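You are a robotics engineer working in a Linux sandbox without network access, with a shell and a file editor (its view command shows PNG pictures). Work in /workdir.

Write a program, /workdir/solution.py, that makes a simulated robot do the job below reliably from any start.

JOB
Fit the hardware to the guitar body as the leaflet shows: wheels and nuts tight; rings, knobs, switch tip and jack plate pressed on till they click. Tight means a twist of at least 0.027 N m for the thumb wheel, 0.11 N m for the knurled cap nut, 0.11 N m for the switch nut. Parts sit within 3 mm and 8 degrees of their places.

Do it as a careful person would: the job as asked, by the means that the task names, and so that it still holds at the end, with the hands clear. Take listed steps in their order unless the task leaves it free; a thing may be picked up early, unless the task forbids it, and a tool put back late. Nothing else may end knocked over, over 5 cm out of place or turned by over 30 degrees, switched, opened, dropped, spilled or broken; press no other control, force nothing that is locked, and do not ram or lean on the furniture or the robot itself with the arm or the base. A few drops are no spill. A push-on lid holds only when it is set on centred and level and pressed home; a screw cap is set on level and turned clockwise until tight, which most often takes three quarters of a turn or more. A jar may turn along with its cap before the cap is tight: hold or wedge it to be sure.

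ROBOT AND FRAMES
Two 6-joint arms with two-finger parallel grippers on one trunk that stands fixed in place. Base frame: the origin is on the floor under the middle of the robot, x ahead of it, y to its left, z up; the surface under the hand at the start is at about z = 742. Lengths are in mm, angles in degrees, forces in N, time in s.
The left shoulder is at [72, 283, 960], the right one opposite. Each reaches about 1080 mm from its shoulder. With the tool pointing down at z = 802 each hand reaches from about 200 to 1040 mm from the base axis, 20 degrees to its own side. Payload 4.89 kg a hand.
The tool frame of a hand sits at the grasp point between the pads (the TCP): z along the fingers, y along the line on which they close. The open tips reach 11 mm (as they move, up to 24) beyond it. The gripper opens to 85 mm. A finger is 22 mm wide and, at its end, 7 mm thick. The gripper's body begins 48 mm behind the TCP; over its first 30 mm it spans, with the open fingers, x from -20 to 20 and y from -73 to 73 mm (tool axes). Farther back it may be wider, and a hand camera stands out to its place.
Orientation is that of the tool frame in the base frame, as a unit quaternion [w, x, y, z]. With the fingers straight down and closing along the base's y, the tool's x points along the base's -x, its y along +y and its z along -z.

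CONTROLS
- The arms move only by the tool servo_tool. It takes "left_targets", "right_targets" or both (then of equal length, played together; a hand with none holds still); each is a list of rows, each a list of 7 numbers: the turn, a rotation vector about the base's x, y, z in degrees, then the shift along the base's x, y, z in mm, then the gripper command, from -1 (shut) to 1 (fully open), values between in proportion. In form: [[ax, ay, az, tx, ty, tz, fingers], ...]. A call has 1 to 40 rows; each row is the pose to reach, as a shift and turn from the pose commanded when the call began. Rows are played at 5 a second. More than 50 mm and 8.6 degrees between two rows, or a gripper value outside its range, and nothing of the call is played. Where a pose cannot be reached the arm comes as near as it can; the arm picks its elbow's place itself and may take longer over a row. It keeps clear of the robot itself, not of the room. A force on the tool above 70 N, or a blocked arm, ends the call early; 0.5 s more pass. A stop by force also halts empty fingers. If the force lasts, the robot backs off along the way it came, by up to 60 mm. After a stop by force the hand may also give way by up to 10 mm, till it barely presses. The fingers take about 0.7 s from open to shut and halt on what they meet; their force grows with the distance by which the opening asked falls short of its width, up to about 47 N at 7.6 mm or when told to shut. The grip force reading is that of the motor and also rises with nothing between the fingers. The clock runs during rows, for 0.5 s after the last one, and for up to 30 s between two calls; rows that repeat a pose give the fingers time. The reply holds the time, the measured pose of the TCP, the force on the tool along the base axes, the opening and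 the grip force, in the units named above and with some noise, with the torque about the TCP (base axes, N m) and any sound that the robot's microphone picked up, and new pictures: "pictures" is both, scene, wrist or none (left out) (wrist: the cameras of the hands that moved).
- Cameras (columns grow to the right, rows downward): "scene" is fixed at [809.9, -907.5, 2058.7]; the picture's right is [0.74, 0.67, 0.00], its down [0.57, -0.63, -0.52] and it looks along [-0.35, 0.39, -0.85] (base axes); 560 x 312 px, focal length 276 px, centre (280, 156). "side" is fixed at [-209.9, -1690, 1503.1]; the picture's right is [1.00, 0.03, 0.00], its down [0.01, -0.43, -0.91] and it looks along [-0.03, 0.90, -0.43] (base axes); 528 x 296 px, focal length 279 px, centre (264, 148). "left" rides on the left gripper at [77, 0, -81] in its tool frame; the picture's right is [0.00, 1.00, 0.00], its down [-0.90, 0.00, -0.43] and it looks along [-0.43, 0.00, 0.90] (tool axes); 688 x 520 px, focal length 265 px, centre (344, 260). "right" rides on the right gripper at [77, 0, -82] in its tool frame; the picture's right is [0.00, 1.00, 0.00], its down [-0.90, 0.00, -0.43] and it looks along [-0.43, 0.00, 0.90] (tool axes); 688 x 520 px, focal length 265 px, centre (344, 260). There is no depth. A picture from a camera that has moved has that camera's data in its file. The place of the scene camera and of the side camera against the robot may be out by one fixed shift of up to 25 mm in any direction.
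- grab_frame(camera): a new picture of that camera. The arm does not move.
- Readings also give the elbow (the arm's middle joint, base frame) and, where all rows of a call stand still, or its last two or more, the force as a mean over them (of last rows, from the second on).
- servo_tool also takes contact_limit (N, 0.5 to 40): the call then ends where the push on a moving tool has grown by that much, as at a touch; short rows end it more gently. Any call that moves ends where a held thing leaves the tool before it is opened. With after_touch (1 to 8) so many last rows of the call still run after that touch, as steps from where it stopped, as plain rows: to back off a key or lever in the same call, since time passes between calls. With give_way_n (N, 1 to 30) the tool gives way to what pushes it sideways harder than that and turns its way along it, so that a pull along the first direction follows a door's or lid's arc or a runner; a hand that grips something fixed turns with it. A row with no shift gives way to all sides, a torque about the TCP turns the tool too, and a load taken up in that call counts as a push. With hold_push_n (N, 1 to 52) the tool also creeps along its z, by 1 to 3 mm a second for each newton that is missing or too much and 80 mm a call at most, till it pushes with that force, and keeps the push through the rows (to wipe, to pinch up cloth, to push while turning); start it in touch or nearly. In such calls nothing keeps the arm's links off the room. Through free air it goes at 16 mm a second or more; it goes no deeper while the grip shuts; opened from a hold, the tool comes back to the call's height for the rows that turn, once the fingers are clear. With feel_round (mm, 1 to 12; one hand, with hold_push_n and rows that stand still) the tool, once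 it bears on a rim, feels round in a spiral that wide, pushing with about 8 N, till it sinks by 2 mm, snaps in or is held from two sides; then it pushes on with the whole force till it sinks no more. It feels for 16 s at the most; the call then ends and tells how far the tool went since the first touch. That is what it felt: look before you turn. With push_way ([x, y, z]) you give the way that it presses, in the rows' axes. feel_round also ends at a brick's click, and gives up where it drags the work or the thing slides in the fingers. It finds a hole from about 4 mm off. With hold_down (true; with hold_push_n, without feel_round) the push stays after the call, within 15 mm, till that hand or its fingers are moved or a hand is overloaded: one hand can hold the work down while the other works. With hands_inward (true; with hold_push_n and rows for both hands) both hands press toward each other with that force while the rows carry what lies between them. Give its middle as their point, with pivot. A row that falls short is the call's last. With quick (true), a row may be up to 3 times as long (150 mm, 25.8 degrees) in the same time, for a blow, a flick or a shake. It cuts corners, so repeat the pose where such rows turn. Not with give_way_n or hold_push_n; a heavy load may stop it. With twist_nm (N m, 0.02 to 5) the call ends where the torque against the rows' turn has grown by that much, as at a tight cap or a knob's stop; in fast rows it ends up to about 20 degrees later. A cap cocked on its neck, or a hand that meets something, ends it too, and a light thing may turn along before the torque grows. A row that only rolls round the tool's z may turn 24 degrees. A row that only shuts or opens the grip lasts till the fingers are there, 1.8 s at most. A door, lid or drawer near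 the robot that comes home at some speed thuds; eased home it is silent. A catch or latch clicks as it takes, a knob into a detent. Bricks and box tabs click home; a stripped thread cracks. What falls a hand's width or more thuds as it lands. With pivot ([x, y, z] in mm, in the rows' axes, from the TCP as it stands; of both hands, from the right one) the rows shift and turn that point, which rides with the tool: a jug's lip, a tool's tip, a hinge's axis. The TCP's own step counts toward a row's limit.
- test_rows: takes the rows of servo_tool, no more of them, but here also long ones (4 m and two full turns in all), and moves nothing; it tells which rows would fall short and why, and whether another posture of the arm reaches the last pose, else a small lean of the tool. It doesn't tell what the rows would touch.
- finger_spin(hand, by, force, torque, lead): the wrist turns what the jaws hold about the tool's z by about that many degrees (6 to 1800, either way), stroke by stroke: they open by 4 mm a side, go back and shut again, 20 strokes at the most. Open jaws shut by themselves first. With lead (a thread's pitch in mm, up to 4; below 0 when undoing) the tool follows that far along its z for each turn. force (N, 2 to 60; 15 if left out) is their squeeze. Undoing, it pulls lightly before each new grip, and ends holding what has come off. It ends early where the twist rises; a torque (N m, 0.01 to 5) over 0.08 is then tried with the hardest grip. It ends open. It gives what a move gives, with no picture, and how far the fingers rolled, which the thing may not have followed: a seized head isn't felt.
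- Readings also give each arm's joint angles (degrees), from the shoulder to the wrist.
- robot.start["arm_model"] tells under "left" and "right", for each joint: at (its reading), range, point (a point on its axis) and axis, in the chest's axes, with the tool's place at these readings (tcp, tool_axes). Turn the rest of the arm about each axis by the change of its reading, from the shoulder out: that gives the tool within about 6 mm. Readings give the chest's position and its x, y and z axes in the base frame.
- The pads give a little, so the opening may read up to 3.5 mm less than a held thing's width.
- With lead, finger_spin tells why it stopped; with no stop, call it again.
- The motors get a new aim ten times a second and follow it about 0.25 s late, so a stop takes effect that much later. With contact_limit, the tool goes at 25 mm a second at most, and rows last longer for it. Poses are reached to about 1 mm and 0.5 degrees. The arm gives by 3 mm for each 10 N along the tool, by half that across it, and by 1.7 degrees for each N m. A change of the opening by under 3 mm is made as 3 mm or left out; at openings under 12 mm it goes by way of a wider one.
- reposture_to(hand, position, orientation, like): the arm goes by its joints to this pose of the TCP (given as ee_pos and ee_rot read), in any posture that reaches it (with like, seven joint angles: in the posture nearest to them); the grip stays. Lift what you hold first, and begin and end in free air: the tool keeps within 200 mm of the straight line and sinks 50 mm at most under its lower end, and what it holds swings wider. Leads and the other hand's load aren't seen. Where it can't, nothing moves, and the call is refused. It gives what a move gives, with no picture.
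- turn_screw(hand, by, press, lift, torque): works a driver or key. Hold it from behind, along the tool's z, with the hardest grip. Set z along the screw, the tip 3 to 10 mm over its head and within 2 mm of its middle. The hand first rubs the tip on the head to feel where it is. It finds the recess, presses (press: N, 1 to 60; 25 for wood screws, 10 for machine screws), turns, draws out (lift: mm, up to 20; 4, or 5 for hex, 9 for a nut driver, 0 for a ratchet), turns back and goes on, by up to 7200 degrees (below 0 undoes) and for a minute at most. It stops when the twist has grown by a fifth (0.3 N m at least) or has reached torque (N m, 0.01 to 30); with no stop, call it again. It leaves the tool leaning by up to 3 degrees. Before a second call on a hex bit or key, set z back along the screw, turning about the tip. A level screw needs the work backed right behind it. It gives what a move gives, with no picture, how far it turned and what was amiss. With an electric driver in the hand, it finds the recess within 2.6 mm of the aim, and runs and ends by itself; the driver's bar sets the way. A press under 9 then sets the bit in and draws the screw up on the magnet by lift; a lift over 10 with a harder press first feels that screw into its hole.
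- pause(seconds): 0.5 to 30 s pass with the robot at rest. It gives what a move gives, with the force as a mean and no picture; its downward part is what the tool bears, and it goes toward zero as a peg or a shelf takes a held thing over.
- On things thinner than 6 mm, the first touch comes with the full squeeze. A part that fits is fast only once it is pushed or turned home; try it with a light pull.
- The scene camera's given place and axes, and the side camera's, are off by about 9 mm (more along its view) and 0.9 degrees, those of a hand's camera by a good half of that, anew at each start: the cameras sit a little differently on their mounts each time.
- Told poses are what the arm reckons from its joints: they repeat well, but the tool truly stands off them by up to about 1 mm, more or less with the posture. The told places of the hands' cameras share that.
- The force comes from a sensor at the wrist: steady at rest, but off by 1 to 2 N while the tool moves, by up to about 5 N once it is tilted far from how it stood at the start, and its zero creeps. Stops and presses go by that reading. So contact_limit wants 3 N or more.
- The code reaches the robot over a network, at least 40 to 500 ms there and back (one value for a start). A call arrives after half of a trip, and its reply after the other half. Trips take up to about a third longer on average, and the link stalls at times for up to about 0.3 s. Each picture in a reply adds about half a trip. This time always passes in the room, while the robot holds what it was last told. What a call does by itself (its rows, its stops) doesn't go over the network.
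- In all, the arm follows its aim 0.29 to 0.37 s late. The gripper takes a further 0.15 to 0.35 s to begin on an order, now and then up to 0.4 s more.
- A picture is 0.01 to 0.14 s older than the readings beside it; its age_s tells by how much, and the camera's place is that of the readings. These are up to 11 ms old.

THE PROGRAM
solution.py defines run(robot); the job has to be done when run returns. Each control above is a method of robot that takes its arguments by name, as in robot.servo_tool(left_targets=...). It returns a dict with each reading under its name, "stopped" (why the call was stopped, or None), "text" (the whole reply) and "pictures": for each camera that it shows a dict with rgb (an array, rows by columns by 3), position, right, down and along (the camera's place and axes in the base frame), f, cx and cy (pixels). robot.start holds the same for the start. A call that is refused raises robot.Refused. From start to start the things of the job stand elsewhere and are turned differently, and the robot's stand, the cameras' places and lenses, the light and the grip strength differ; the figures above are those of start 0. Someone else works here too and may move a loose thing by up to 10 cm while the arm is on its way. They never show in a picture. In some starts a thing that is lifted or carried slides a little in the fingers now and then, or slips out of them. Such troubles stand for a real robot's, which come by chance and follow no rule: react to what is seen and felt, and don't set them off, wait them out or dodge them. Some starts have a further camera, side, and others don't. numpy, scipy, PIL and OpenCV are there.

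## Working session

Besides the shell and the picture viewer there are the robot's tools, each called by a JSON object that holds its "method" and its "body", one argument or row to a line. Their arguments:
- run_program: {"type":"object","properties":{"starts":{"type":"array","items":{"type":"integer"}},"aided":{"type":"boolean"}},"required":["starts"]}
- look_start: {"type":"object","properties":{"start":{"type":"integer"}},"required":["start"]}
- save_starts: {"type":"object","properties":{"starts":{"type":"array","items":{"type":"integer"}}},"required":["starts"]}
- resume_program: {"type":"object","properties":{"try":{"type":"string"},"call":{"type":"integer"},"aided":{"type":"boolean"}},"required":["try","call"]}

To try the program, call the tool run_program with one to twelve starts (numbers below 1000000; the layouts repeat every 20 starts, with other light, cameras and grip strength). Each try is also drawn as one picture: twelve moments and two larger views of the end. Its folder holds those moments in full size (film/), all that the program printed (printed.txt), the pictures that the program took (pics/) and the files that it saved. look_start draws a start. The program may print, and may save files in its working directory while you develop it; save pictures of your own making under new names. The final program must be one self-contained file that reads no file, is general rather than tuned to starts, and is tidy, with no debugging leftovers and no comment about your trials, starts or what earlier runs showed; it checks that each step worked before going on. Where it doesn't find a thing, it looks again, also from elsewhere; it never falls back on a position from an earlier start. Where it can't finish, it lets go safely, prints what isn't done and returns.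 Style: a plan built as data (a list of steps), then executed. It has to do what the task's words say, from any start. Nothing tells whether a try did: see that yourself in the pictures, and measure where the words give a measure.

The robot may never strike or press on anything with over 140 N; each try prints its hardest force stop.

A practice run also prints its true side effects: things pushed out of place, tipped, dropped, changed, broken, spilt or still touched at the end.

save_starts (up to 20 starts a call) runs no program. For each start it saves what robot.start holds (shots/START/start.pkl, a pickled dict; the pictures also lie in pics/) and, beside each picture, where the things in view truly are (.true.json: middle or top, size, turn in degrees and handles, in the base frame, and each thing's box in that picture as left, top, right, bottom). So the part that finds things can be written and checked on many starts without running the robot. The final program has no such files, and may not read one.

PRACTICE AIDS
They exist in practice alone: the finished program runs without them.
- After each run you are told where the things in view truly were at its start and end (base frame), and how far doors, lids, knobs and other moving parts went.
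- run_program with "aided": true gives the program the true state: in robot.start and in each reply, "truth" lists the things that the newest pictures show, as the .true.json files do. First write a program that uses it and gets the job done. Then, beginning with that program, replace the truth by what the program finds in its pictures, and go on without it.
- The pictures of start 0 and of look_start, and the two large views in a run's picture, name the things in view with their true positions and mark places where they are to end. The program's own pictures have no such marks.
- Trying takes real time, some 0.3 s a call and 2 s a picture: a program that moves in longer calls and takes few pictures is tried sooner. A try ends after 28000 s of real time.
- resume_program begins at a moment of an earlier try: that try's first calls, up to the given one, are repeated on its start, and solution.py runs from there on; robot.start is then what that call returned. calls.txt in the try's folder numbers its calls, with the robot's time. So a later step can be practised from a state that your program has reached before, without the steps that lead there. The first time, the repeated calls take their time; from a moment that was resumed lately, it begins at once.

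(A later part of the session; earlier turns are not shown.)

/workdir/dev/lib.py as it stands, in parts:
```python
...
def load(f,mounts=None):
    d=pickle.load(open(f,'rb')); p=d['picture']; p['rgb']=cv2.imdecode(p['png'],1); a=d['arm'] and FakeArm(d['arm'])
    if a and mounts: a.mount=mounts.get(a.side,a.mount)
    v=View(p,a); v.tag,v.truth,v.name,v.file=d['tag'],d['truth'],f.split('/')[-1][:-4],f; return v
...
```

```bash
cd /workdir && cat src/50_search.py src/55_relief.py src/60_bench.py src/90_plan.py
```

```text
# ---------------------------------------------------------------- finding loose parts

class Shape(Solid):
    """A kind of part at its present size."""

    def __init__(self, kind, scale):
        super().__init__(kind.prisms, scale)
        self.kind, self.across, self.tips = kind, kind.across * scale, kind.tips * scale
        self.marks = kind.marks and Solid(kind.marks, scale)
        self.hull = np.vstack([prism.corners() for prism in self.filled[:3]])
        inside = np.random.default_rng(0).uniform(self.hull.min(0), self.hull.max(0), (400, 3))
        self.core = inside[(self.distance(inside) < -0.3) & (inside[:, 2] > self.middle[2])][:12]

    def aspects(self):
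        """Directions all round the part, and for each some edge points and tangents seen from there."""
        height = np.linspace(-1, 1, 120)
        around = np.arange(120) * np.pi * (3 - np.sqrt(5))
        ways = np.c_[np.sqrt(1 - height ** 2)[:, None] * np.c_[np.cos(around), np.sin(around)], height]
        table = []
        for way in ways:
            points, tangents, outline = self.edges(self.middle + 200 * way)
            share = np.cumsum(1 + outline)
            chosen = np.searchsorted(share, (np.arange(64) + 0.5) / 64 * share[-1])
            table.append(np.vstack([points[chosen] - self.middle, self.core - self.middle, tangents[chosen]]))
        return ways, np.array(table, np.float32).transpose(0, 2, 1).copy()

    def likeness(self, views, relief, turns, middles, blur):
        """How well the views bear out the part at many poses, each a rotation and the place of its middle."""
        ways, table = self.aspects
        total, weight = np.zeros((2, len(middles)))
        for view in views:
            seen = np.flatnonzero(sample(view.free, view.project(middles)) & ~relief.hides(middles + 3 * Z, view.eye))
            towards = np.einsum('nij,ni->nj', turns[seen], view.eye - middles[seen])
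            local = (view.camera[:3, :3].T @ turns[seen]).astype(np.float32) @ table[np.argmax(towards @ ways.T, 1)]
            local[:, :, :-64] += ((middles[seen] - view.eye) @ view.camera[:3, :3])[..., None]
            plane = local[:, :2, :-64] / np.maximum(local[:, 2:, :-64], 1)
            pixels = plane.transpose(0, 2, 1) * view.focal + view.centre.astype(np.float32)
            dx, dy = (local[:, :2, -64:] - plane[..., :64] * local[:, 2:, -64:]).transpose(1, 0, 2)
            field = sample(view.field(blur), pixels)
            match = (field[:, :64, 0] * (dy * dy - dx * dx) - field[:, :64, 1] * 2 * dx * dy) / (dx * dx + dy * dy + 1e-3)
            shown = field[:, :64, 3].mean(1)
            wrong_shade = np.maximum(0.3 - self.kind.shade * field[:, 64:, 2].mean(1), 0) * abs(self.kind.shade)
            total[seen] += np.clip(match, -0.2, 1).mean(1) - 0.3 * wrong_shade * shown
            weight[seen] += shown
        return total / (weight + 0.5)

    def search(self, views, relief, spots, random):
        """Poses in which the part may lie about the spots, with their likeness, the best first."""
        count = int(np.clip(len(spots) * 40, 4000, 80000))
        middles = spots[random.integers(len(spots), size=count)] + random.uniform(-3, 3, (count, 3))
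        lies = np.c_[random.choice((0, *self.kind.rests), count), random.uniform(0, 360, count)]
        ground, normals = relief.footing(middles, random.random(count) < 0.5)
        turns = (Rotation.from_rotvec(np.cross(Z, normals)) * Rotation.from_euler('yz', lies, degrees=True)).as_matrix()
        middles[:, 2] = ground - np.min(np.einsum('nij,ni->nj', turns, normals) @ (self.hull - self.middle)[::3].T, 1)
        scores = np.concatenate([self.likeness(views, relief, turns[k:k + 2000], middles[k:k + 2000], 3.5)
                                 for k in range(0, count, 2000)])
        for keep, blur, step in ((150, 3.5, 2.5), (80, 2, 1.8), (60, 2, 1.4), (40, 2, 1), (30, 1, 0.8), (20, 1, 0.5)):
            chosen = self.distinct(turns, middles, scores, keep)
            turns, middles = turns[chosen], middles[chosen]
            for _ in range(2):
                moves, spins = random.normal(0, step, (2, len(chosen), 24, 3)) * (np.arange(24) > 0)[:, None]
                turns = Rotation.from_rotvec(spins.reshape(-1, 3) / 22).as_matrix() @ np.repeat(turns, 24, 0)
                middles = (middles[:, None] + moves).reshape(-1, 3)
                scores = self.likeness(views, relief, turns, middles, blur) - self.unrest(relief, turns, middles)
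                best = scores.reshape(-1, 24).argmax(1) + 24 * np.arange(len(chosen))
                turns, middles, scores = turns[best], middles[best], scores[best]
        return [(scores[k], pose(turns[k], middles[k]) @ shift(*-self.middle))
                for k in self.distinct(turns, middles, scores, 6)]

    def unrest(self, relief, turns, middles):
        """A penalty for poses in which the part would float, sink in or lie askew."""
        corners = middles[:, None] + (self.hull - self.middle)[::3] * 0.9 @ turns.transpose(0, 2, 1)
        gap = np.min(corners[..., 2] - relief.ground(corners), axis=1) - 1
        leans = np.degrees(np.arccos(np.clip(turns[:, 2, 2], -1, 1)))
        askew = np.abs(leans[:, None] - self.kind.rests).min(1)
        return 0.01 * np.maximum(np.abs(gap) - 2, 0) + 0.001 * askew

    def distinct(self, turns, middles, scores, count):
        """The indices of the best poses, leaving out those that are much like a better one."""
        order, chosen = np.argsort(-scores)[:3000], []
        while len(order) and len(chosen) < count:
            chosen.append(order[0])
            agreement = np.sum(turns[order] * turns[order[0]], axis=1)
            alike = (length(middles[order] - middles[order[0]]) < 6) & (agreement[:, 2] > 0.93)
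            order = order[~(alike & ((np.abs(agreement[:, 1]) > 0.96) | (self.kind.turns == 0)))]
        return chosen

    def right_way_up(self, views, relief, frame):
        """The pose, turned over if the marks of the part's top show on what was taken for its foot."""
        if not self.kind.marks:
            return frame

        def evidence(frame):
            facing = [view for view in views if angle(view.eye - apply(frame, self.marks.middle), frame[:3, 2]) < 75]
            sights = [in_sight(self.marks, frame, view, relief) for view in facing]
            return sum(np.sum(view.seek(apply(frame, points), tangents @ frame[:3, :3].T, 1)[3] - 0.25)
                       for view, (points, tangents) in zip(facing, sights))

        note('marks', evidence(frame), evidence(frame @ shift(*self.middle) @ turn(180 * Y) @ shift(*-self.middle)))  # dev
        return max(frame, frame @ shift(*self.middle) @ turn(180 * Y) @ shift(*-self.middle), key=evidence)


class Relief:
    """The heights of the bench and of the things on it, each given by its corners, on a grid of 1 mm."""

    def __init__(self, board, body, scale, things):
        self.frame = shift(350, 650) @ inverse(board)
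        table = board @ shift(z=BOARD.low * scale)
        self.floor = np.full((1300, 800), table[2, 3], np.float32)
        self.raise_to(self.floor, [apply(board, BOARD.corners() * scale), apply(table, EASEL_BASE.corners())])
        loops = [self.cells(apply(body, loop * scale)) for loop in body_loops()]
        cv2.fillPoly(self.floor, [loops[0][:-59]], body[2, 3] + CAVITIES[0].low * scale)
        cv2.fillPoly(self.floor, loops, body[2, 3])
        self.widened = {0: self.floor.copy()}
        self.raise_to(self.widened[0], things + [apply(table, prism.corners()) for prism in LEAFLET + NEIGHBOURS])

    def raise_to(self, heights, things):
        for corners in sorted(things, key=lambda corners: corners[:, 2].max()):
            cv2.fillConvexPoly(heights, cv2.convexHull(self.cells(corners)), corners[:, 2].max())

    def cells(self, points):
        return np.rint(points @ self.frame[:2, :3].T + self.frame[:2, 3]).astype(np.int32)

    def read(self, heights, points):
        cells = self.cells(points)
        return heights[np.clip(cells[..., 1], 0, 1299), np.clip(cells[..., 0], 0, 799)]

    def ground(self, points):
        """The height of the table, board or body under each point."""
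        return self.read(self.floor, points)

    def footing(self, points, astride):
        """The height and normal of what a part would lie on; where astride, it leans across steps."""
        around = np.array([self.ground(points + 14 * way) for way in (X, Y, -X, -Y)])
        slopes = np.clip((around[2:] - around[:2]).T / 34, -0.6, 0.6) * astride[:, None]
        heights = np.where(astride, (around.min(0) + around.max(0)) / 2, self.ground(points))
        return heights, unit(np.c_[slopes, np.ones(len(points))])

    def height(self, points, margin=0):
        """The greatest height within the margin round each point."""
        if margin not in self.widened:
            form = cv2.MORPH_ELLIPSE if margin < 8 else cv2.MORPH_RECT
            self.widened[margin] = cv2.dilate(self.widened[0], cv2.getStructuringElement(form, (2 * margin + 1,) * 2))
        return self.read(self.widened[margin], points)

    def clearance(self, points, margin):
        return np.min(points[..., 2] - self.height(points, margin), axis=-1)

    def hides(self, points, eye):
        steps = np.array([0.03, 0.06, 0.1, 0.15, 0.2, 0.27, 0.4, 0.6])[:, None]
        return self.clearance(points[:, None] + steps * (eye - points)[:, None], 0) < 0


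# ---------------------------------------------------------------- the bench

class Bench:
    def __init__(self, robot):
        self.robot = robot
        self.arms = [Arm(robot, side) for side in ('right', 'left')]
        self.scale, self.body, self.board = 1.0, None, None

    def route(self, arm, goal, margin):
        """Poses that lead the hand to the goal, over or round whatever stands on the way."""
        relief = Relief(self)
        start, end = arm.aim[:3, 3], goal[:3, 3]
        best = (np.inf, None)
        for bulge in (0, 60, -60, 130, -130, 220, -220):
            distance = np.hypot(length(end - start), 2.2 * bulge)
            if distance > best[0]:
                break
            turns = arm.turning(arm.aim, goal, int(distance / (1.5 * margin + 10)) + 2)
            share = np.linspace(0, 1, len(turns))[:, None]
            line = start + share * (end - start) + bulge * np.sin(np.pi * share) * unit(np.cross(Z, end - start))
            path = [pose(frame[:3, :3], point) for frame, point in zip(turns, line)]
            rise = [margin - relief.clearance(arm.body_points(tool, arm.width), margin) for tool in path]
            apart = np.abs(np.subtract.outer(*[np.arange(len(path))] * 2))
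            rise = np.max(np.maximum(rise - 25 * np.maximum(apart - 1, 0), 0), axis=1)
            path = [nudged(tool, Z * up) for tool, up in zip(path, rise)]
            cost = length(np.diff([start, *(tool[:3, 3] for tool in path), end], axis=0)).sum()
            if cost < best[0] and min(map(arm.slack, path)) > min(arm.slack(arm.aim), 0) - 5:
                best = cost, path[:1] * (2 if rise[0] else 0) + path[1:] + (path[-1:] + [goal]) * bool(rise[-1])
        if best[1] is None:
            raise Trouble(f'the {arm.side} hand has no way there')
        return best[1]

    def travel(self, arm, goal, margin=20):
        for other in self.arms:
            if other is not arm:
                self.park(other)
        if arm.follow(self.route(arm, goal, margin), rest=2):
            raise Trouble(f'the {arm.side} hand was stopped on its way: {arm.stopped}')

    def park(self, arm):
        """Takes the hand out of the way, above the bench's front corner on its side."""
        goal = pose(FINGERS_DOWN[:3, :3], apply(self.board, (-200, 520 if arm.side == 'left' else -520, 300)))
        if length((goal - arm.aim)[:3, 3]) > 40:
            arm.follow(self.route(arm, goal, 20))

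    def vantage(self, arm, point, height, roll, tilt=(0, 0, 0), leeway=150):
        """A free pose of the hand about that high over the point, or None."""
        relief = Relief(self)
        offsets = grid(*[np.arange(-leeway, leeway + 1, 25)] * 2, 0).reshape(-1, 3)
        for offset in sorted(offsets[length(offsets) <= leeway], key=length):
            tool = shift(*(point + offset + Z * height)) @ FINGERS_DOWN
            tool = tool @ turn(Z * (roll - arm.posture(tool)[1])) @ shift(z=height) @ turn(tilt) @ shift(z=-height)
            if arm.slack(tool) > 10 and relief.clearance(arm.body_points(tool, arm.width), 20) > 20:
                return tool
        return None


# ---------------------------------------------------------------- the plan

# rack:  where on the board the part is kept, or None for one that lies loose
# place: where on the body it goes; meets and seat: its foot's height as it first meets its place, and at home
Step = namedtuple('Step', 'kind rack place meets seat finish')

PLAN = [
    Step(TAILPIECE, (-117.4, 310), (0, 137), 18, 3.5, 'lay'),
    Step(WHEEL, (-125, -250), POSTS[1], 16.6, 2.2, 'screw'),
    Step(WHEEL, (-125, -315), POSTS[0], 16.6, 2.2, 'screw'),
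    Step(BRIDGE, (-65.4, 310), (0, 95), 16.6, 7.2, 'lay'),
    Step(CAP_NUT, (-60, -250), STUDS[1], 18, 10.1, 'screw'),
    Step(CAP_NUT, (-60, -315), STUDS[0], 18, 10.1, 'screw'),
    Step(SILVER_PICKUP, None, (0, 48), 0, -16, 'lay'),
    Step(BLACK_PICKUP, None, (0, -12), 0, -16, 'lay'),
    Step(WHITE_PICKUP, None, (0, -66), 0, -16, 'lay'),
    Step(WIDE_RING, (6.5, 372.6), (0, 48), 10, 0, 'press'),
    Step(NARROW_RING, (75.3, 372.6), (0, -12), 10, 0, 'press'),
    Step(NARROW_RING, (135.3, 372.6), (0, -66), 10, 0, 'press'),
    Step(JACK_PLATE, (70, -380), (-86, 157), 0, -14.5, 'press'),
    Step(WASHER, (-125, -380), SWITCH, 22.2, 0, 'lay'),
    Step(SWITCH_NUT, (-60, -380), SWITCH, 22.2, 1.6, 'screw'),
    Step(SWITCH_TIP, (5, -380), SWITCH, 22.2, 14.5, 'press'),
    Step(CREAM_KNOB, (70, -250), OUTER_POTS[0], 14.1, 3, 'press'),
    Step(CREAM_KNOB, (70, -315), OUTER_POTS[1], 14.1, 3, 'press'),
    Step(BLACK_KNOB, (5, -250), INNER_POTS[0], 14.1, 3, 'press'),
    Step(BLACK_KNOB, (5, -315), INNER_POTS[1], 14.1, 3, 'press'),
]
```

```bash
cd /workdir && cat dev/hook.py dev/lib.py dev/c1.py dev/t6.py dev/tab.py
```

```text
import pickle as _pickle, time as _time
np.set_printoptions(precision=2, suppress=True, linewidth=200)
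_LOG = open('log.txt', 'w'); _S = dict(views=0, calls=0, t=0.0, tag='', truth=[])
def note(kind, *a):
    if kind == 'read':
        arm, r = a; _S['t'] = r['time_s']
        extra = [l for l in r['text'].split('\n') if not l.startswith(('left_', 'right_', 'chest', 'time_s', 'left joints', 'right joints', 'truth', 'stops so far'))]
        print(f"  . {r['time_s']:.1f} {arm.side[0]}", arm.tool[:3, 3], turn_between(FINGERS_DOWN, arm.tool).round(1), 'F', arm.force, 'M', arm.moment, 'w', arm.width, r[arm.side + '_grip_force'], ' '.join(extra)[:300], file=_LOG, flush=True)
    elif kind == 'view':
        v, p = a; v.name = f"v{_S['views']:03d}"; _S['views'] += 1
        d = {k: x for k, x in p.items() if k != 'rgb'}; d['png'] = cv2.imencode('.png', v.rgb, [cv2.IMWRITE_PNG_COMPRESSION, 1])[1]
        _pickle.dump(dict(picture=d, tag=_S['tag'], truth=_S['truth'], arm=v.arm and dict(side=v.arm.side, tool=v.arm.tool, width=v.arm.width, mount=v.arm.mount)), open(v.name + '.pkl', 'wb'))
        print('  .', v.name, 'call', _S['calls'], file=_LOG, flush=True)
    else:
        print(f"{_S['t']:.0f}s cpu{_time.process_time():.0f}", kind, *[round(float(x), 3) if isinstance(x, (float, np.floating)) else x for x in a], file=_LOG, flush=True)
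class _Robot:
    def __init__(s, r): s._r = r
    def __getattr__(s, k):
        f = getattr(s._r, k)
        if k in ('start', 'Refused'): return f
        def g(**kw):
            _S['calls'] += 1
            o = f(**kw)
            if k == 'grab_frame': _S['truth'] = o.get('truth') or []
            return o
        return g
_run = run
def run(robot):
    _pickle.dump({k: v for k, v in robot.start.items() if k != 'pictures'}, open('start.pkl', 'wb'))
    _run(_Robot(robot))
    import resource; note('end', 'rss', resource.getrusage(0).ru_maxrss // 1000, 'views', _S['views'], 'calls', _S['calls'])
import glob,pickle,sys,time
sys.path.insert(0,'/workdir/dev')
def note(*a,**k): pass
for _f in sorted(glob.glob('/workdir/src/*.py')): exec(compile(open(_f).read(),_f,'exec'))
np.set_printoptions(precision=2,suppress=True,linewidth=160)
class FakeRobot:
    def __init__(s,start): s.start=start
def sheet(ims,cols,f='/tmp/a.png'):
    rows=[np.hstack(ims[i:i+cols]) for i in range(0,len(ims),cols)]; W=max(r.shape[1] for r in rows)
    cv2.imwrite(f,np.vstack([np.pad(r,((0,0),(0,W-r.shape[1]),(0,0))) for r in rows])[...,::-1])
class FakeArm:
    def __init__(s,d): s.__dict__.update(d)
def load(f,mounts=None):
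    d=pickle.load(open(f,'rb')); p=d['picture']; p['rgb']=cv2.imdecode(p['png'],1); a=d['arm'] and FakeArm(d['arm'])
    if a and mounts: a.mount=mounts.get(a.side,a.mount)
    v=View(p,a); v.tag,v.truth,v.name,v.file=d['tag'],d['truth'],f.split('/')[-1][:-4],f; return v
def loadrun(run,tags=None,mounts=None):
    fs=sorted(glob.glob(f'/workdir/runs/{run}/v*.pkl'))
    return [load(f,mounts) for f in fs if tags is None or pickle.load(open(f,'rb'))['tag'].startswith(tags)]
def label(im,t):
    im=np.ascontiguousarray(im); cv2.putText(im,str(t),(2,11),0,.38,(0,0,0),3); cv2.putText(im,str(t),(2,11),0,.38,(255,255,0)); return im
def calruns(tags,pat='01[12]_*'):
    for f in sorted(glob.glob(f'/workdir/runs/{pat}/cal.pkl')):
        body,s,m=pickle.load(open(f,'rb')); r=f.split('/')[-2]
        yield r,body,s,[v for v in loadrun(r,tags,m) if v.arm and v.arm.side in m]
def tile(v,F,S,size=200,pad=1.4,draw=True,gamma=1):
    P,T,o=S.edges(apply(inverse(F),v.eye))[:3]; uv=v.project(apply(F,P))
    c=(uv.min(0)+uv.max(0))/2; k=size/(np.ptp(uv,axis=0).max()*pad)
    M=-np.array([[k,0,size/2-k*c[0]],[0,k,size/2-k*c[1]]]); M[:,2]+=size
    im=(255*(cv2.warpAffine(v.rgb,M,(size,size),flags=cv2.INTER_CUBIC)/255.)**gamma).astype(np.uint8)
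    for q in (uv@M[:,:2].T+M[:,2]) if draw else []: cv2.circle(im,(int(q[0]*16),int(q[1]*16)),6,(255,0,0),-1,cv2.LINE_AA,4)
    return im

def run(robot):
    b=Bench(robot); arms={a.side:a for a in b.arms}; truth={}
    _S['tag']='start'
    V=[View(p,arms.get(k)) for k,p in robot.start['pictures'].items() if k!='side']
    l,b.body,_=spot_body(V,(400,0,797),1000,7,range(0,360,5),[.96]); b.scale=.96; b.board=b.body@shift(z=-41)
    def shot(arm,tag,*a,**k):
        T=b.vantage(arm,*a,**k)
        if T is None: note('none',tag); return None
        _S['tag']=tag; b.travel(arm,T); v=arm.look()
        for t in _S['truth']: truth[t['name']]=t
        return v
    ok=[]
    for arm in b.arms:
        v=shot(arm,'over',apply(b.body,(30,0,0)),190,0)
        if v is None: continue
        ok.append(arm); v.remount(arm.mount,30)
        l,G,s=spot_body([v],b.body[:3,3],260,3,heading(b.body)+np.arange(-9,10,1.5),np.arange(.86,1.1,.03)); note('spot',l,G[:3,3],heading(G),s)
        if len(ok)==1: b.body=G; b.board=G@shift(z=-41)
        c=apply(b.body,(-30,40,0))
        for roll,h,tilt in [(-135,90,(0,0,0)),(-45,70,(0,0,0)),(0,90,(28,0,0)),(0,90,(-28,0,0)),(45,90,(0,0,0)),(135,70,(0,0,0))]:
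            shot(arm,'cal',c,h,roll,tilt)
        T=b.vantage(arm,apply(b.body,(-65,5,0)),75,0,leeway=0)
        if T is not None:
            b.travel(arm,T); arm.set_fingers(0); _S['tag']='low'; arm.look()
            arm.move_by(-Z*75,contact_limit=4); arm.follow([arm.aim],rest=8,hold_push_n=5)
            note('touch',arm.side,arm.tool[:3,3]-Z*tip_depth(0)); arm.move_by(Z*50); arm.set_fingers(85)
        far=heading(b.body)<-20; sides=([] if far else [1]) if arm.side=='left' else [-1,1] if far else [-1]
        for sg in sides:
            for x,y,roll in [(-110,270,0),(-110,410,0),(60,340,0),(210,410,0),(210,310,-60*sg)]:
                shot(arm,'survey',apply(b.board,(x,y*sg,0)),140,roll)
            for x,y in ([(-90,300),(70,360)] if sg>0 else [(-90,-280),(-60,-365)]):
                for roll in (-50,50): shot(arm,'rack',apply(b.board,(x,y,0)),70,roll)
            for name,t in list(truth.items()):
                if (name.endswith('pickup') and sg>0) or ('jack' in name and sg<0):
                    note('thing',t)
                    for roll in (-110,0,110): shot(arm,'close '+name,np.array(t['centre']),65,roll)
        b.park(arm)
import lib; from lib import *
for a in sys.argv[1:]: exec(a,lib.__dict__)
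N={}
def nt(k,*a): N[k]=a
lib.note=nt
rng=np.random.default_rng(1); ims=[]; MS=[];MC=[]
KS=((SILVER_PICKUP,'wide silver pickup',1),(WHITE_PICKUP,'white pickup',1),(BLACK_PICKUP,'black pickup',1))
for r,body,s,V in calruns(('survey','close')):
    B=shift(*body[:3,3])@turn(Z*heading(body))@shift(0,4*s,-42*s); T={t['name']:t for v in V[::-1] for t in v.truth}
    things=[apply(B@scaling(s)@shift(*st.rack,7),p.corners()) for st in PLAN if st.rack and st.kind is not JACK_PLATE for p in st.kind.prisms[:2]+[st.kind.prisms[0]._replace(low=-7,half_x=st.kind.prisms[0].half_x+3)]]
    R=Relief(B,body,s,things); out=r[9:]; t0=time.time(); SS={k.name:Shape(k,s) for k,_,_ in KS}
    for v in V: v.overlook(things)
    allc=np.array([T[n]['centre'] for _,n,_ in KS])
    for k,name,sg in KS:
        S=SS[k.name]; W=[v for v in V if v.tag=='survey' and apply(inverse(B),v.eye)[1]*sg>0]
        P=apply(B,grid(np.arange(-215,300,5),sg*np.arange(150,470,5),0).reshape(-1,3)); P=P[R.height(P)<B[2,3]+8]; P[:,2]=R.ground(P)+12
        act=0;n=0
        for v in W:
            px=v.project(P); ok=sample(v.free,px)&~R.hides(P,v.eye); act=act+ok*sample(cv2.GaussianBlur(length(v.ridges)**2*v.open,(0,0),10),px); n=n+ok
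        act=act/(n+.3); P=P[act>np.percentile(act,65)]
        res=S.search(W,R,P,rng); c=np.array(T[name]['centre'])
        good=[x[0] for x in res if length(apply(x[1],S.middle)-c)<12]+[0]; bad=[x[0] for x in res if length(apply(x[1],S.middle)-allc).min()>35]+[0]
        out+=f" |{name[:3]} {good[0]:.2f}/{bad[0]:.2f}"; MS.append(good[0]-bad[0])
        C=[v for v in V if v.tag=='close '+name]
        if C:
            t=[t for v in C for t in v.truth if t['name']==name] or [T[name]]; c=np.array(t[0]['centre'])
            rs={n:S2.search(C,R,c+rng.normal(0,6,(150,3)),rng)[0] for n,S2 in SS.items()}; q,F=rs.pop(k.name); F=S.right_way_up(C,R,F); alt=max(x[0] for x in rs.values())
            out+=f" c{q:.2f}/{alt:.2f} e{length(apply(F,S.middle)-c):.0f},{lean(F)-t[0]['tilt']:.0f} m{abs(N['marks'][0]-N['marks'][1]):.0f}"; MC.append(q-alt)
        for v in C: v.fields={}
    print(out.replace('0.','.'),f'{time.time()-t0:.0f}s',flush=True)
print(np.sort(MS)[:6],np.sort(MC)[:6],np.mean(MC))
import json,glob,numpy as np
from scipy.optimize import least_squares
def things(n):
    T={}
    for f in glob.glob(f'/workdir/shots/{n}/pics/*.true.json'):
        for t in json.load(open(f))['things']: T[(t['name'],tuple(t['centre']))]=t
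    return list(T.values())
NOM={'tailpiece':[(-117.4,310)],'guitar bridge':[(-65.4,310)],'wide pickup ring':[(6.5,372.6)],'narrow pickup ring':[(75.3,372.6),(135.3,372.6)],'thumb wheel':[(-125,-250),(-125,-315)],'knurled cap nut':[(-60,-250),(-60,-315)],'black knob':[(5,-250),(5,-315)],'cream knob':[(70,-250),(70,-315)],'switch washer':[(-125,-380)]}
def board(T):
    b=[t for t in T if t['name']=='tailpiece'][0]
    def loc(p,c):
        a=np.radians(p[2]); return np.array([[np.cos(a),np.sin(a)],[-np.sin(a),np.cos(a)]])@(np.array(c[:2])-p[:2])
    def res(p): return np.concatenate([min((loc(p,t['centre'])-np.array(q)*p[3] for q in NOM[t['name']]),key=np.linalg.norm) for t in T if t['name'] in NOM])
    a=np.radians(b['yaw']); o=np.array(b['centre'][:2])-np.array([[np.cos(a),-np.sin(a)],[np.sin(a),np.cos(a)]])@np.array([-113,300])
    r=least_squares(res,[*o,b['yaw'],.96]); return r.x,np.abs(r.fun).max(),loc,b['foot_top_z'][0]-7*r.x[3]
if __name__=='__main__':
  for n in list(range(22))+[23,24,40,43,1003,1010]:
    T=things(n); p,e,loc,z=board(T)
    s=f"{n} B({p[0]:.0f},{p[1]:.0f},{z:.0f}) y{p[2]:.1f} s{p[3]:.3f} e{e:.1f}"
    for k in ('white pickup','black pickup','wide silver pickup','jack'):
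        for t in T:
            if k in t['name']:
                q=loc(p,t['centre'])
                s+=f" |{k[:3]} {q[0]:.0f},{q[1]:.0f} y{t['yaw']-p[2]:.0f} t{t['tilt']} z{t['foot_top_z'][0]-z:.0f}"
    print(s)
```

```bash
cd /workdir && cat dev/base1.py dev/e7.py; ls runs | tail -30; ls runs/012_start100 | head -80; cat runs/012_start100/printed.txt | head; python3 -c "
import pickle
s=pickle.load(open('shots/0/start.pkl','rb'))
print(s.keys()); print(s['text'][:1500])"
```

```text
import pickle,time
np.set_printoptions(precision=2,suppress=True,linewidth=160)
S0=.965
G=shift(684,-43,796.4)@turn(Z*3.55)@shift(.42,-.05,0)
B=shift(684,-39,755.9)@turn(Z*3.58)
def at(F,x,y,z=0): return F@shift(x*S0,y*S0,z*S0)
def tipz(w): return 24.1-57.15+np.sqrt(57.15**2-(w/2-5.3)**2)
class Arm:
    def __init__(s,robot,side):
        s.r=robot; s.side=side; s.take(robot.start); s.g=min(1,s.w/42.5-1) if s.gf<3 else -1
    def take(s,o):
        q=o[s.side+'_ee_rot']; s.T=pose(Rotation.from_quat([*q[1:],q[0]]).as_matrix(),o[s.side+'_ee_pos']); s.o=o
        s.F=np.array(o[s.side+'_force']); s.M=np.array(o[s.side+'_moment']); s.w=o[s.side+'_gripper_width']; s.gf=o[s.side+'_grip_force']; return o
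    def say(s,tag,F=None):
        T=s.T if F is None else inverse(F)@s.T
        extra=[l for l in s.o['text'].split('\n') if not l.startswith(('left_','right_','chest','time_s','left joints','right joints','truth'))]
        print(f"{s.o['time_s']:.1f}",tag,'p',T[:3,3],'r',turn_between(FINGERS_DOWN,T),'F',s.F,'M',s.M,'w',s.w,'gf',s.gf,'|',' '.join(extra).replace('the force on the tool changed by as much as was asked; the commanded pose now lies on the row\'s line, as far along as the tool got','TOUCH'))
    def rows(s,rows,**kw):
        return s.take(s.r.servo_tool(**{s.side+'_targets':[[float(x) for x in r] for r in rows]},**kw))
    def go(s,T=None,w=None,step=45,astep=8,hold=0,**kw):
        T=s.T if T is None else T
        if w is not None: s.g=float(np.clip(w/42.5-1,-1,1))
        d=T[:3,3]-s.T[:3,3]; rv=turn_between(s.T,T)
        n=max(1,int(np.ceil(max(length(d)/step,length(rv)/astep))))
        return s.rows([[*(rv*min(k,n)/n),*(d*min(k,n)/n),s.g] for k in range(1,n+1+hold)],**kw)
    def fine(s,T,**kw):
        s.go(T,hold=1,**kw)
        for i in range(3):
            if length(T[:3,3]-s.T[:3,3])<.25: break
            s.go(T,hold=1)
    def by(s,d,n=1,hold=0,**kw):
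        return s.rows([[0,0,0,*(np.array(d)*min(k,n)/n),s.g] for k in range(1,n+1+hold)],**kw)
    def grip(s,w):
        s.g=float(np.clip(w/42.5-1,-1,1)); return s.by([0,0,0],1,2)
    def pic(s,name):
        o=s.r.grab_frame(camera=s.side); o['width']=s.w
        pickle.dump(o,open(name+'.pkl','wb'))
        return o
    def over(s,T,z=880,**kw):
        if s.T[2,3]<z-1: s.go(shift(z=z-s.T[2,3])@s.T,step=25)
        s.go(shift(z=z-T[2,3])@T,**kw)
    def truth(s,name,keys,F=G):
        for t in s.pic(name).get('truth',[]):
            if any(k in t['name'] for k in keys): print('   T',t['name'],apply(inverse(F),t['centre'])/S0,t['yaw'],t['tilt'],t['foot_top_z'])
def tool(P,tip,w,yaw=0):
    return P@shift(z=tip+tipz(w))@turn(Z*yaw)@FINGERS_DOWN
import os
def put(A,name,P,w,tip,Q,h0,h1,yaw=0,yaw2=0):
    A.over(tool(P,tip,w,yaw),w=w+16)
    A.go(tool(P,tip,w,yaw),hold=1); A.grip(0)
    A.by([0,0,20],4)
    A.over(tool(Q,0,w,0))
    A.over(tool(Q,0,w,yaw2))
    Q2=Q@shift(z=tip+tipz(w))
    A.fine(tool(Q,h0+tip+3,w,yaw2))
    n=int(h0-h1+7)
    A.by([0,0,-n],n,contact_limit=4); A.say(name+' down',Q2)
    A.by([0,0,0],6,hold_push_n=8); A.say('  push',Q2)
    if (inverse(Q2)@A.T)[2,3]>h0-1.5 and name!='cap':
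        A.by([0,0,0],3,hold_push_n=8,feel_round=2); A.say('  feel',Q2)
    return Q2
def off(A,w):
    A.by([0,0,2],1,1); A.grip(w+7); A.by([0,0,25],3)
def roll(A,a,n,dz=0,hold=0,**kw):
    return A.rows([[0,0,-a*min(k,n)/n,0,0,dz*min(k,n)/n,A.g] for k in range(1,n+1+hold)],**kw)
def screw(A,Q2,w,pitch,key,seat):
    A.by([0,0,1.2],1,1)
    for i in range(9):
        t=time.time()
        z=(inverse(Q2)@A.T)[2,3]
        n=14 if z-seat>1.6*pitch else 36
        roll(A,320,n,-pitch*320/360,2,twist_nm=.05); A.say(f'stroke {time.time()-t:.0f}',Q2)
        stop=A.o['stopped']
        A.grip(w+8); back=heading(inverse(Q2)@A.T@FINGERS_DOWN)-160
        roll(A,back,14,0,1); A.grip(0); A.say(f'  regrip {time.time()-t:.0f}',Q2)
        if stop: break
    A.truth('a',[key]); out=[]
    for i in range(40):
        roll(A,4,1,0,4); out.append(f"{heading(inverse(Q2)@A.T@FINGERS_DOWN):.0f}:{A.M[2]:.2f}")
        if 'heard' in A.o['text']: A.say('!',Q2)
        if i%8==7: print(*out); out=[]; A.truth('a',[key])
def run(robot):
    import sys; sys.stdout=open('log.txt','w')
    L=Arm(robot,'left'); R=Arm(robot,'right')
    k=int(os.getcwd().split('start')[-1])//20%3
    if k==1:
        R.go(shift(450,-400,950)@FINGERS_DOWN)
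        put(L,'tail',at(B,-117.4,310,7),17,1,at(G,0,137),17.5,3.4,-90,0); off(L,17)
    L.over(shift(500,400,880)@FINGERS_DOWN)
    if k==0:
        Q2=put(R,'wheel',at(B,-125,-315,7),16,0,at(G,37,95),16,2,0,160); screw(R,Q2,16,.8,'wheel',2)
    if k==1:
        Q2=put(R,'cap',at(B,-60,-250,7),14,7,at(G,-41,137),17.5,9,0,160); screw(R,Q2,15,1.25,'cap nut',9.7)
    if k==2:
        put(R,'washer',at(B,-125,-380,7),32,-1.5,at(G,-79,-78),22,0); off(R,33)
        Q2=put(R,'nut',at(B,-60,-380,7),17.5,1.3,at(G,-79,-78),22,1.5,0,160); screw(R,Q2,18,1,'switch nut',1.55)
    sys.stdout.flush()
002_start0
003_start0
005_start0
006_start0
007_start0
008_start0
008_start1
008_start2
009_start20
009_start40
009_start60
010_start0
011_start3
011_start5
012_start100
012_start101
012_start102
012_start103
012_start104
012_start105
012_start106
012_start107
012_start108
012_start109
012_start110
012_start111
cal.pkl
calls.txt
film
film.png
log.txt
pics
printed.txt
solution.py
start.pkl
v000.pkl
v001.pkl
v002.pkl
v003.pkl
v004.pkl
v005.pkl
v006.pkl
v007.pkl
v008.pkl
v009.pkl
v010.pkl
v011.pkl
v012.pkl
v013.pkl
v014.pkl
v015.pkl
v016.pkl
v017.pkl
v018.pkl
v019.pkl
v020.pkl
v021.pkl
v022.pkl
v023.pkl
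v024.pkl
v025.pkl
v026.pkl
v027.pkl
v028.pkl
v029.pkl
v030.pkl
v031.pkl
v032.pkl
v033.pkl
v034.pkl
v035.pkl
v036.pkl
v037.pkl
v038.pkl
v039.pkl
v040.pkl
v041.pkl
v042.pkl
v043.pkl
v044.pkl
v045.pkl
v046.pkl
v047.pkl
v048.pkl
dict_keys(['stopped', 'text', 'time_s', 'left_ee_pos', 'left_ee_rot', 'left_force', 'left_moment', 'left_gripper_width', 'left_grip_force', 'left_joint angles', 'left_elbow', 'right_ee_pos', 'right_ee_rot', 'right_force', 'right_moment', 'right_gripper_width', 'right_grip_force', 'right_joint angles', 'right_elbow', 'chest position', 'chest axes', 'pictures', 'arm_model'])
time_s: 0.0
left_ee_pos: [568.7, 329.3, 1050.7]
left_ee_rot: [0.001, 0.001, 1.0, 0.0]
left_force: [0.0, 0.0, 0.0]
left_moment: [0.0, 0.0, 0.0]
left_gripper_width: 85.3
left_grip_force: 0.1
left_joint angles: [-5.0, 2.4, 0.0, 101.3, 103.7, 90.0, -5.0]
left_elbow: [77.9, 415.0, 1385.0]
right_ee_pos: [575.0, -233.0, 1012.7]
right_ee_rot: [0.0, 0.0, 1.0, 0.0]
right_force: [0.0, 0.0, 0.0]
right_moment: [0.0, 0.0, 0.0]
right_gripper_width: 85.3
right_grip_force: 0.0
right_joint angles: [5.8, 8.1, 0.0, 100.6, 108.7, 90.0, 5.8]
right_elbow: [118.9, -407.1, 1380.9]
chest position: [0.1, -0.1, 959.8]
chest axes: [[1.0, -0.0002, 0.0], [0.0002, 1.0, 0.0], [0.0, 0.0, 1.0]]
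```

View /workdir/start0/pics/000_left.png

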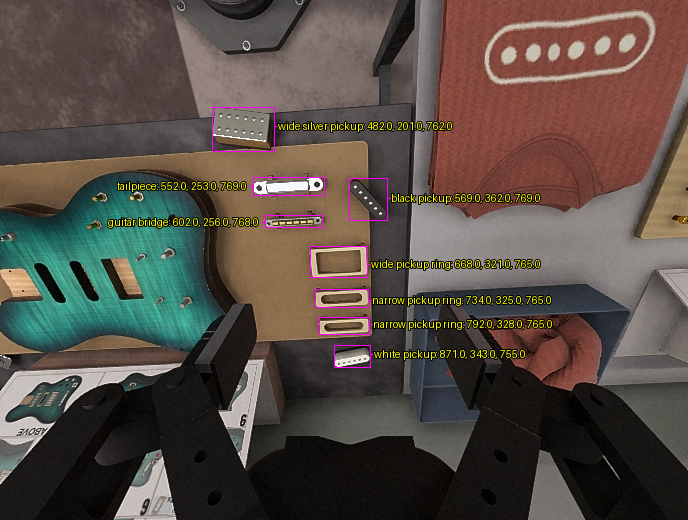

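```bash
cd /workdir && python3 dev/tab.py | head -20 | cut -c1-175; grep -m2 thing runs/012_start100/log.txt | cut -c1-400; grep -h -m3 "TOUCH\|stopped" runs/012_start100/log.txt | cut -c1-420; grep -h "slip\|left the\|leaves" runs/007_start0/*.txt | head -3 | cut -c1-400
```

```text
0 B(684,-39,755) y3.6 s0.965 e0.5 |whi 211,369 y10 t0 z-13 |bla -90,407 y-50 t0 z1 |wid -187,252 y-10 t27 z-13
1 B(627,-125,749) y-5.8 s0.988 e0.6 |whi 192,402 y-88 t15 z-14 |bla 199,321 y13 t0 z-14 |wid -120,394 y173 t0 z-0
2 B(663,-84,749) y0.9 s0.926 e0.7 |whi -71,391 y-84 t0 z0 |bla -185,271 y3 t0 z-13 |wid 101,264 y65 t0 z0
3 B(792,-16,749) y3.9 s0.926 e0.4 |whi 217,246 y-94 t0 z-14 |bla -192,257 y-138 t90 z-14 |wid 48,230 y-155 t0 z-1
4 B(634,-109,747) y-3.2 s0.979 e0.6 |whi 195,376 y182 t0 z-13 |bla 55,452 y68 t90 z-13 |wid -107,391 y-38 t0 z-0
5 B(478,-512,754) y-38.0 s0.935 e0.7 |whi 178,248 y-118 t17 z-14 |bla 36,240 y140 t0 z-0 |wid -179,335 y8 t28 z-13
6 B(737,-62,762) y5.8 s0.958 e0.4 |whi 38,440 y-145 t0 z-13 |bla -196,248 y-18 t90 z-13 |wid -109,385 y-65 t0 z1
7 B(550,-447,757) y-38.5 s0.993 e0.6 |whi 186,258 y-120 t19 z-15 |bla -147,384 y77 t0 z-0 |wid 83,254 y-8 t0 z-0
8 B(716,-36,745) y3.1 s0.937 e0.6 |whi 119,265 y102 t0 z-0 |bla 193,352 y104 t0 z-13 |wid 6,245 y-0 t0 z-0
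9 B(709,2,752) y5.0 s0.946 e0.5 |whi 128,247 y-0 t0 z-0 |bla 207,319 y-60 t0 z-13 |wid 28,230 y-56 t0 z-0
10 B(666,-23,754) y0.4 s0.945 e0.5 |whi 194,269 y-3 t90 z-13 |bla 217,323 y-65 t0 z-13 |wid -119,395 y-16 t0 z1
11 B(628,-118,752) y-2.5 s0.952 e0.5 |whi 152,441 y-49 t0 z-13 |bla -6,231 y75 t0 z1 |wid 198,319 y-161 t0 z-13
12 B(674,-50,745) y2.1 s0.976 e0.4 |whi 199,362 y111 t0 z-14 |bla 210,263 y90 t0 z-14 |wid 143,443 y99 t0 z-14
13 B(693,102,757) y2.0 s0.996 e0.4 |whi 195,277 y-99 t90 z-14 |bla 226,270 y-7 t0 z-14 |wid 7,260 y-0 t0 z-0
14 B(741,-32,753) y-4.2 s0.992 e0.7 |whi -160,290 y27 t0 z-0 |bla 210,262 y-51 t90 z-13 |wid -1,231 y-83 t0 z-0
15 B(731,-113,756) y5.3 s0.975 e0.6 |whi 43,439 y-112 t0 z-13 |bla -147,324 y-168 t0 z1 |wid 185,254 y-52 t15 z-14
16 B(741,-25,754) y6.2 s0.971 e0.4 |whi 214,254 y-171 t0 z-13 |bla 110,264 y-95 t0 z1 |wid 6,254 y-0 t0 z1
17 B(709,-22,755) y-5.6 s0.956 e0.5 |whi -2,257 y-110 t0 z-0 |bla 209,310 y-110 t0 z-13 |wid 57,441 y114 t0 z-13
18 B(637,25,746) y-0.2 s0.933 e0.5 |whi 126,244 y0 t0 z1 |bla 70,244 y0 t0 z1 |wid 200,299 y-90 t0 z-12
19 B(676,30,744) y0.1 s0.979 e0.6 |whi 74,242 y-135 t0 z1 |bla 194,317 y156 t0 z-13 |wid -189,52 y-176 t0 z-13
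76s cpu2 thing {'name': 'jack plate', 'centre': [881.0, -329.0, 751.0], 'size': [33.0, 33.0, 18.0], 'yaw': 55.0, 'tilt': 0, 'foot_top_z': [742.0, 760.0]}
170s cpu4 thing {'name': 'white pickup', 'centre': [871.0, 343.0, 755.0], 'size': [17.0, 68.0, 26.0], 'yaw': 14.0, 'tilt': 0, 'foot_top_z': [742.0, 768.0]}
  . 40.2 r [621.  -44.8 819.7] [ 0.1  0.1 22. ] F [-0.3 -0.1  1. ] M [ 0.05 -0.02 -0.01] w 0.0 37.6 stopped in row 2 (right hand): the force on the tool changed by as much as was asked; the commanded pose now lies on the row's line, as far along as the tool got
  . 134.7 l [621.  -44.8 819.8] [  0.2  -0.1 -29.3] F [-0.1  0.1  0.3] M [ 0.    0.01 -0.01] w 0.0 36.9 stopped in row 2 (left hand): the force on the tool changed by as much as was asked; the commanded pose now lies on the row's line, as far along as the tool got
```

```bash
cd /workdir && grep -h -i -A8 "cap" runs/007_start0/printed.txt | cut -c1-260 | head -30; head -20 runs/009_start20/log.txt | cut -c1-200
```

```text
441.7 cap shut p [ 0.12 -0.01  0.87] r [ 0.    0.11 -0.03] F [-0.1 -0.4  0.2] M [0.06 0.   0.01] w 14.8 gf 46.8 | 
454.6   over p [-0.01  0.62 20.43] r [-0.11  0.12  0.  ] F [-0.4  0.  -0.3] M [ 0.   -0.04  0.  ] w 14.8 gf 46.7 | 
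456.7   down p [-0.13  0.33 17.23] r [-0.11  0.    0.  ] F [-1.1 -0.5  0.1] M [ 0.03 -0.09 -0.01] w 14.8 gf 46.7 | stopped in row 5 (right hand): TOUCH
521.0 spin p [-0.35 -0.06 14.03] r [  -0.95    0.72 -119.69] F [ 0.4 -0.3 -0.4] M [ 0.05  0.06 -0.01] w 22.8 gf 0.1 | fingers rolled: 1020.0 strokes: 7
   T knurled cap nut [-41.74 137.59  20.31] -26.0 0 [809.0, 824.0]
   T knurled cap nut [ -60.21 -310.83  -27.36] -86.0 0 [762.0, 777.0]
532.8 jack shut p [ 0.59  0.9  -0.34] r [ -0.28   0.   -90.17] F [ 0.  -0.6  0.5] M [ 0.1   0.01 -0.01] w 0.0 gf 34.0 | 
544.9   over p [ 0.09 -0.06  3.36] r [-0.11  0.   -0.11] F [ 0.1 -0.5  0. ] M [0.08 0.05 0.  ] w 0.0 gf 34.4 | 
549.7   down p [  0.4    0.22 -11.94] r [-0.11  0.   -0.11] F [ 0.6 -0.2  0.7] M [0.04 0.09 0.  ] w 0.0 gf 35.1 | stopped in row 19 (right hand): TOUCH
551.8   push 10 p [  0.4    0.22 -11.94] r [ 0.    0.   -0.11] F [-1.8 -2.6 10.1] M [0.06 0.17 0.02] w 0.0 gf 37.1 | 
553.9   push 20 p [  0.4    0.22 -11.94] r [ 0.    0.   -0.11] F [-4.2 -4.4 20.5] M [-0.02  0.25 -0.01] w 0.0 gf 37.0 | 
556.0   push 30 p [  0.41   0.32 -11.94] r [ 0.    0.   -0.11] F [-6.1 -5.7 28.5] M [-0.11  0.31  0.  ] w 0.0 gf 36.3 | 
558.1   push 45 p [  0.41   0.32 -11.94] r [ 0.    0.   -0.11] F [-9.6 -9.1 44.8] M [-0.15  0.46  0.  ] w 0.0 gf 36.4 | 
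   T jack plate [ 213.69 -364.16  -47.05] 33.0 0 [742.0, 760.0]
27.6 tail down p [-0.26 -0.31  3.79] r [-0.35 -0.1   0.  ] F [-0.2  0.2  0.2] M [-0.02  0.01  0.03] w 17.2 gf 47.8 | stopped in row 20 (left hand): TOUCH
29.7   push p [-0.27 -0.51  3.59] r [-0.24 -0.22  0.  ] F [-0.4  0.5  5.2] M [-0.02  0.23  0.  ] w 17.2 gf 48.0 | 
62.5 cap down p [ 0.27  0.21 16.43] r [  0.01   0.16 160.01] F [-0.6 -0.1  0.1] M [-0.01  0.04  0.02] w 14.7 gf 47.5 | stopped in row 5 (right hand): TOUCH
64.6   push p [ 0.27  0.21 16.43] r [  0.01   0.16 160.01] F [-1.5 -1.   6.5] M [-0.05  0.11  0.02] w 14.7 gf 48.3 | 
70.9 stroke 16 p [ 0.18  0.41 15.23] r [   0.01    0.46 -147.66] F [-3.3  0.9  4.3] M [0.02 0.07 0.03] w 14.7 gf 47.6 | right hand out of reach, approached as far as the arm can: row 14 (row 14: joint
79.2   regrip 26 p [ 0.6  -0.82 12.93] r [ -0.02  -0.49 159.9 ] F [0.5 2.4 0.3] M [0.07 0.02 0.  ] w 14.3 gf 47.8 | 
84.1 stroke 18 p [ 1.39  0.54 12.13] r [   0.19    1.07 -148.27] F [-0.9  7.6  0.1] M [ 0.01 -0.14  0.  ] w 14.3 gf 48.0 | right hand out of reach, approached as far as the arm can: row 14 (row 14: jo
92.5   regrip 29 p [ 1.56 -1.48 12.23] r [ -0.36  -0.97 160.46] F [ 1.1  3.  -0.2] M [0.07 0.01 0.01] w 14.7 gf 48.0 | 
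97.5 stroke 16 p [ 2.34 -1.83 11.23] r [   0.34    1.07 -148.38] F [ 1.   6.8 -0.2] M [-0.09 -0.15  0.01] w 14.7 gf 47.6 | right hand out of reach, approached as far as the arm can: row 14 (row 14: jo
105.9   regrip 27 p [ 1.66 -3.19 11.13] r [ -0.19  -0.97 160.35] F [ 0.3  0.9 -0.4] M [-0.1   0.05 -0.03] w 14.7 gf 47.5 | 
118.1 stroke 46 p [ 1.97 -3.01  9.93] r [   0.05    1.54 -148.52] F [-1.4  7.9 -0.2] M [-0.02 -0.1  -0.02] w 14.3 gf 47.8 | right hand out of reach, approached as far as the arm can: row 36 (row 36: j
126.2   regrip 57 p [ 2.39 -4.33 10.43] r [ -0.37  -1.29 160.23] F [ 0.8  2.5 -0.2] M [ 0.09 -0.04  0.  ] w 14.7 gf 47.8 | 
132.3 stroke 22 p [ 0.6  -4.02  9.93] r [-0.69  0.02 27.92] F [-0.2  1.2  0.4] M [-0.01  0.02 -0.01] w 14.7 gf 48.1 | stopped in row 16 (right hand): the torque grew by the amount asked; the commanded
140.1   regrip 32 p [ 0.45 -3.21 10.13] r [ -0.52  -1.12 160.12] F [ 0.7  2.9 -0.1] M [0.   0.03 0.  ] w 14.7 gf 47.7 | 
   T knurled cap nut [-38.89 133.26  19.27] 152.0 0 [808.0, 823.0]
156:0.01 152:0.03 148:0.02 144:0.00 140:0.01 136:0.03 132:0.03 128:0.01
   T knurled cap nut [-38.89 133.26  19.27] 121.0 0 [808.0, 822.0]
124:-0.01 120:0.02 116:0.02 112:0.00 108:0.01 104:0.02 100:0.01 96:-0.02
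   T knurled cap nut [-38.96 132.22  19.27] 90.0 0 [808.0, 822.0]
92:0.02 88:0.00 84:0.03 80:0.00 76:0.00 72:0.01 68:0.03 64:0.00
```

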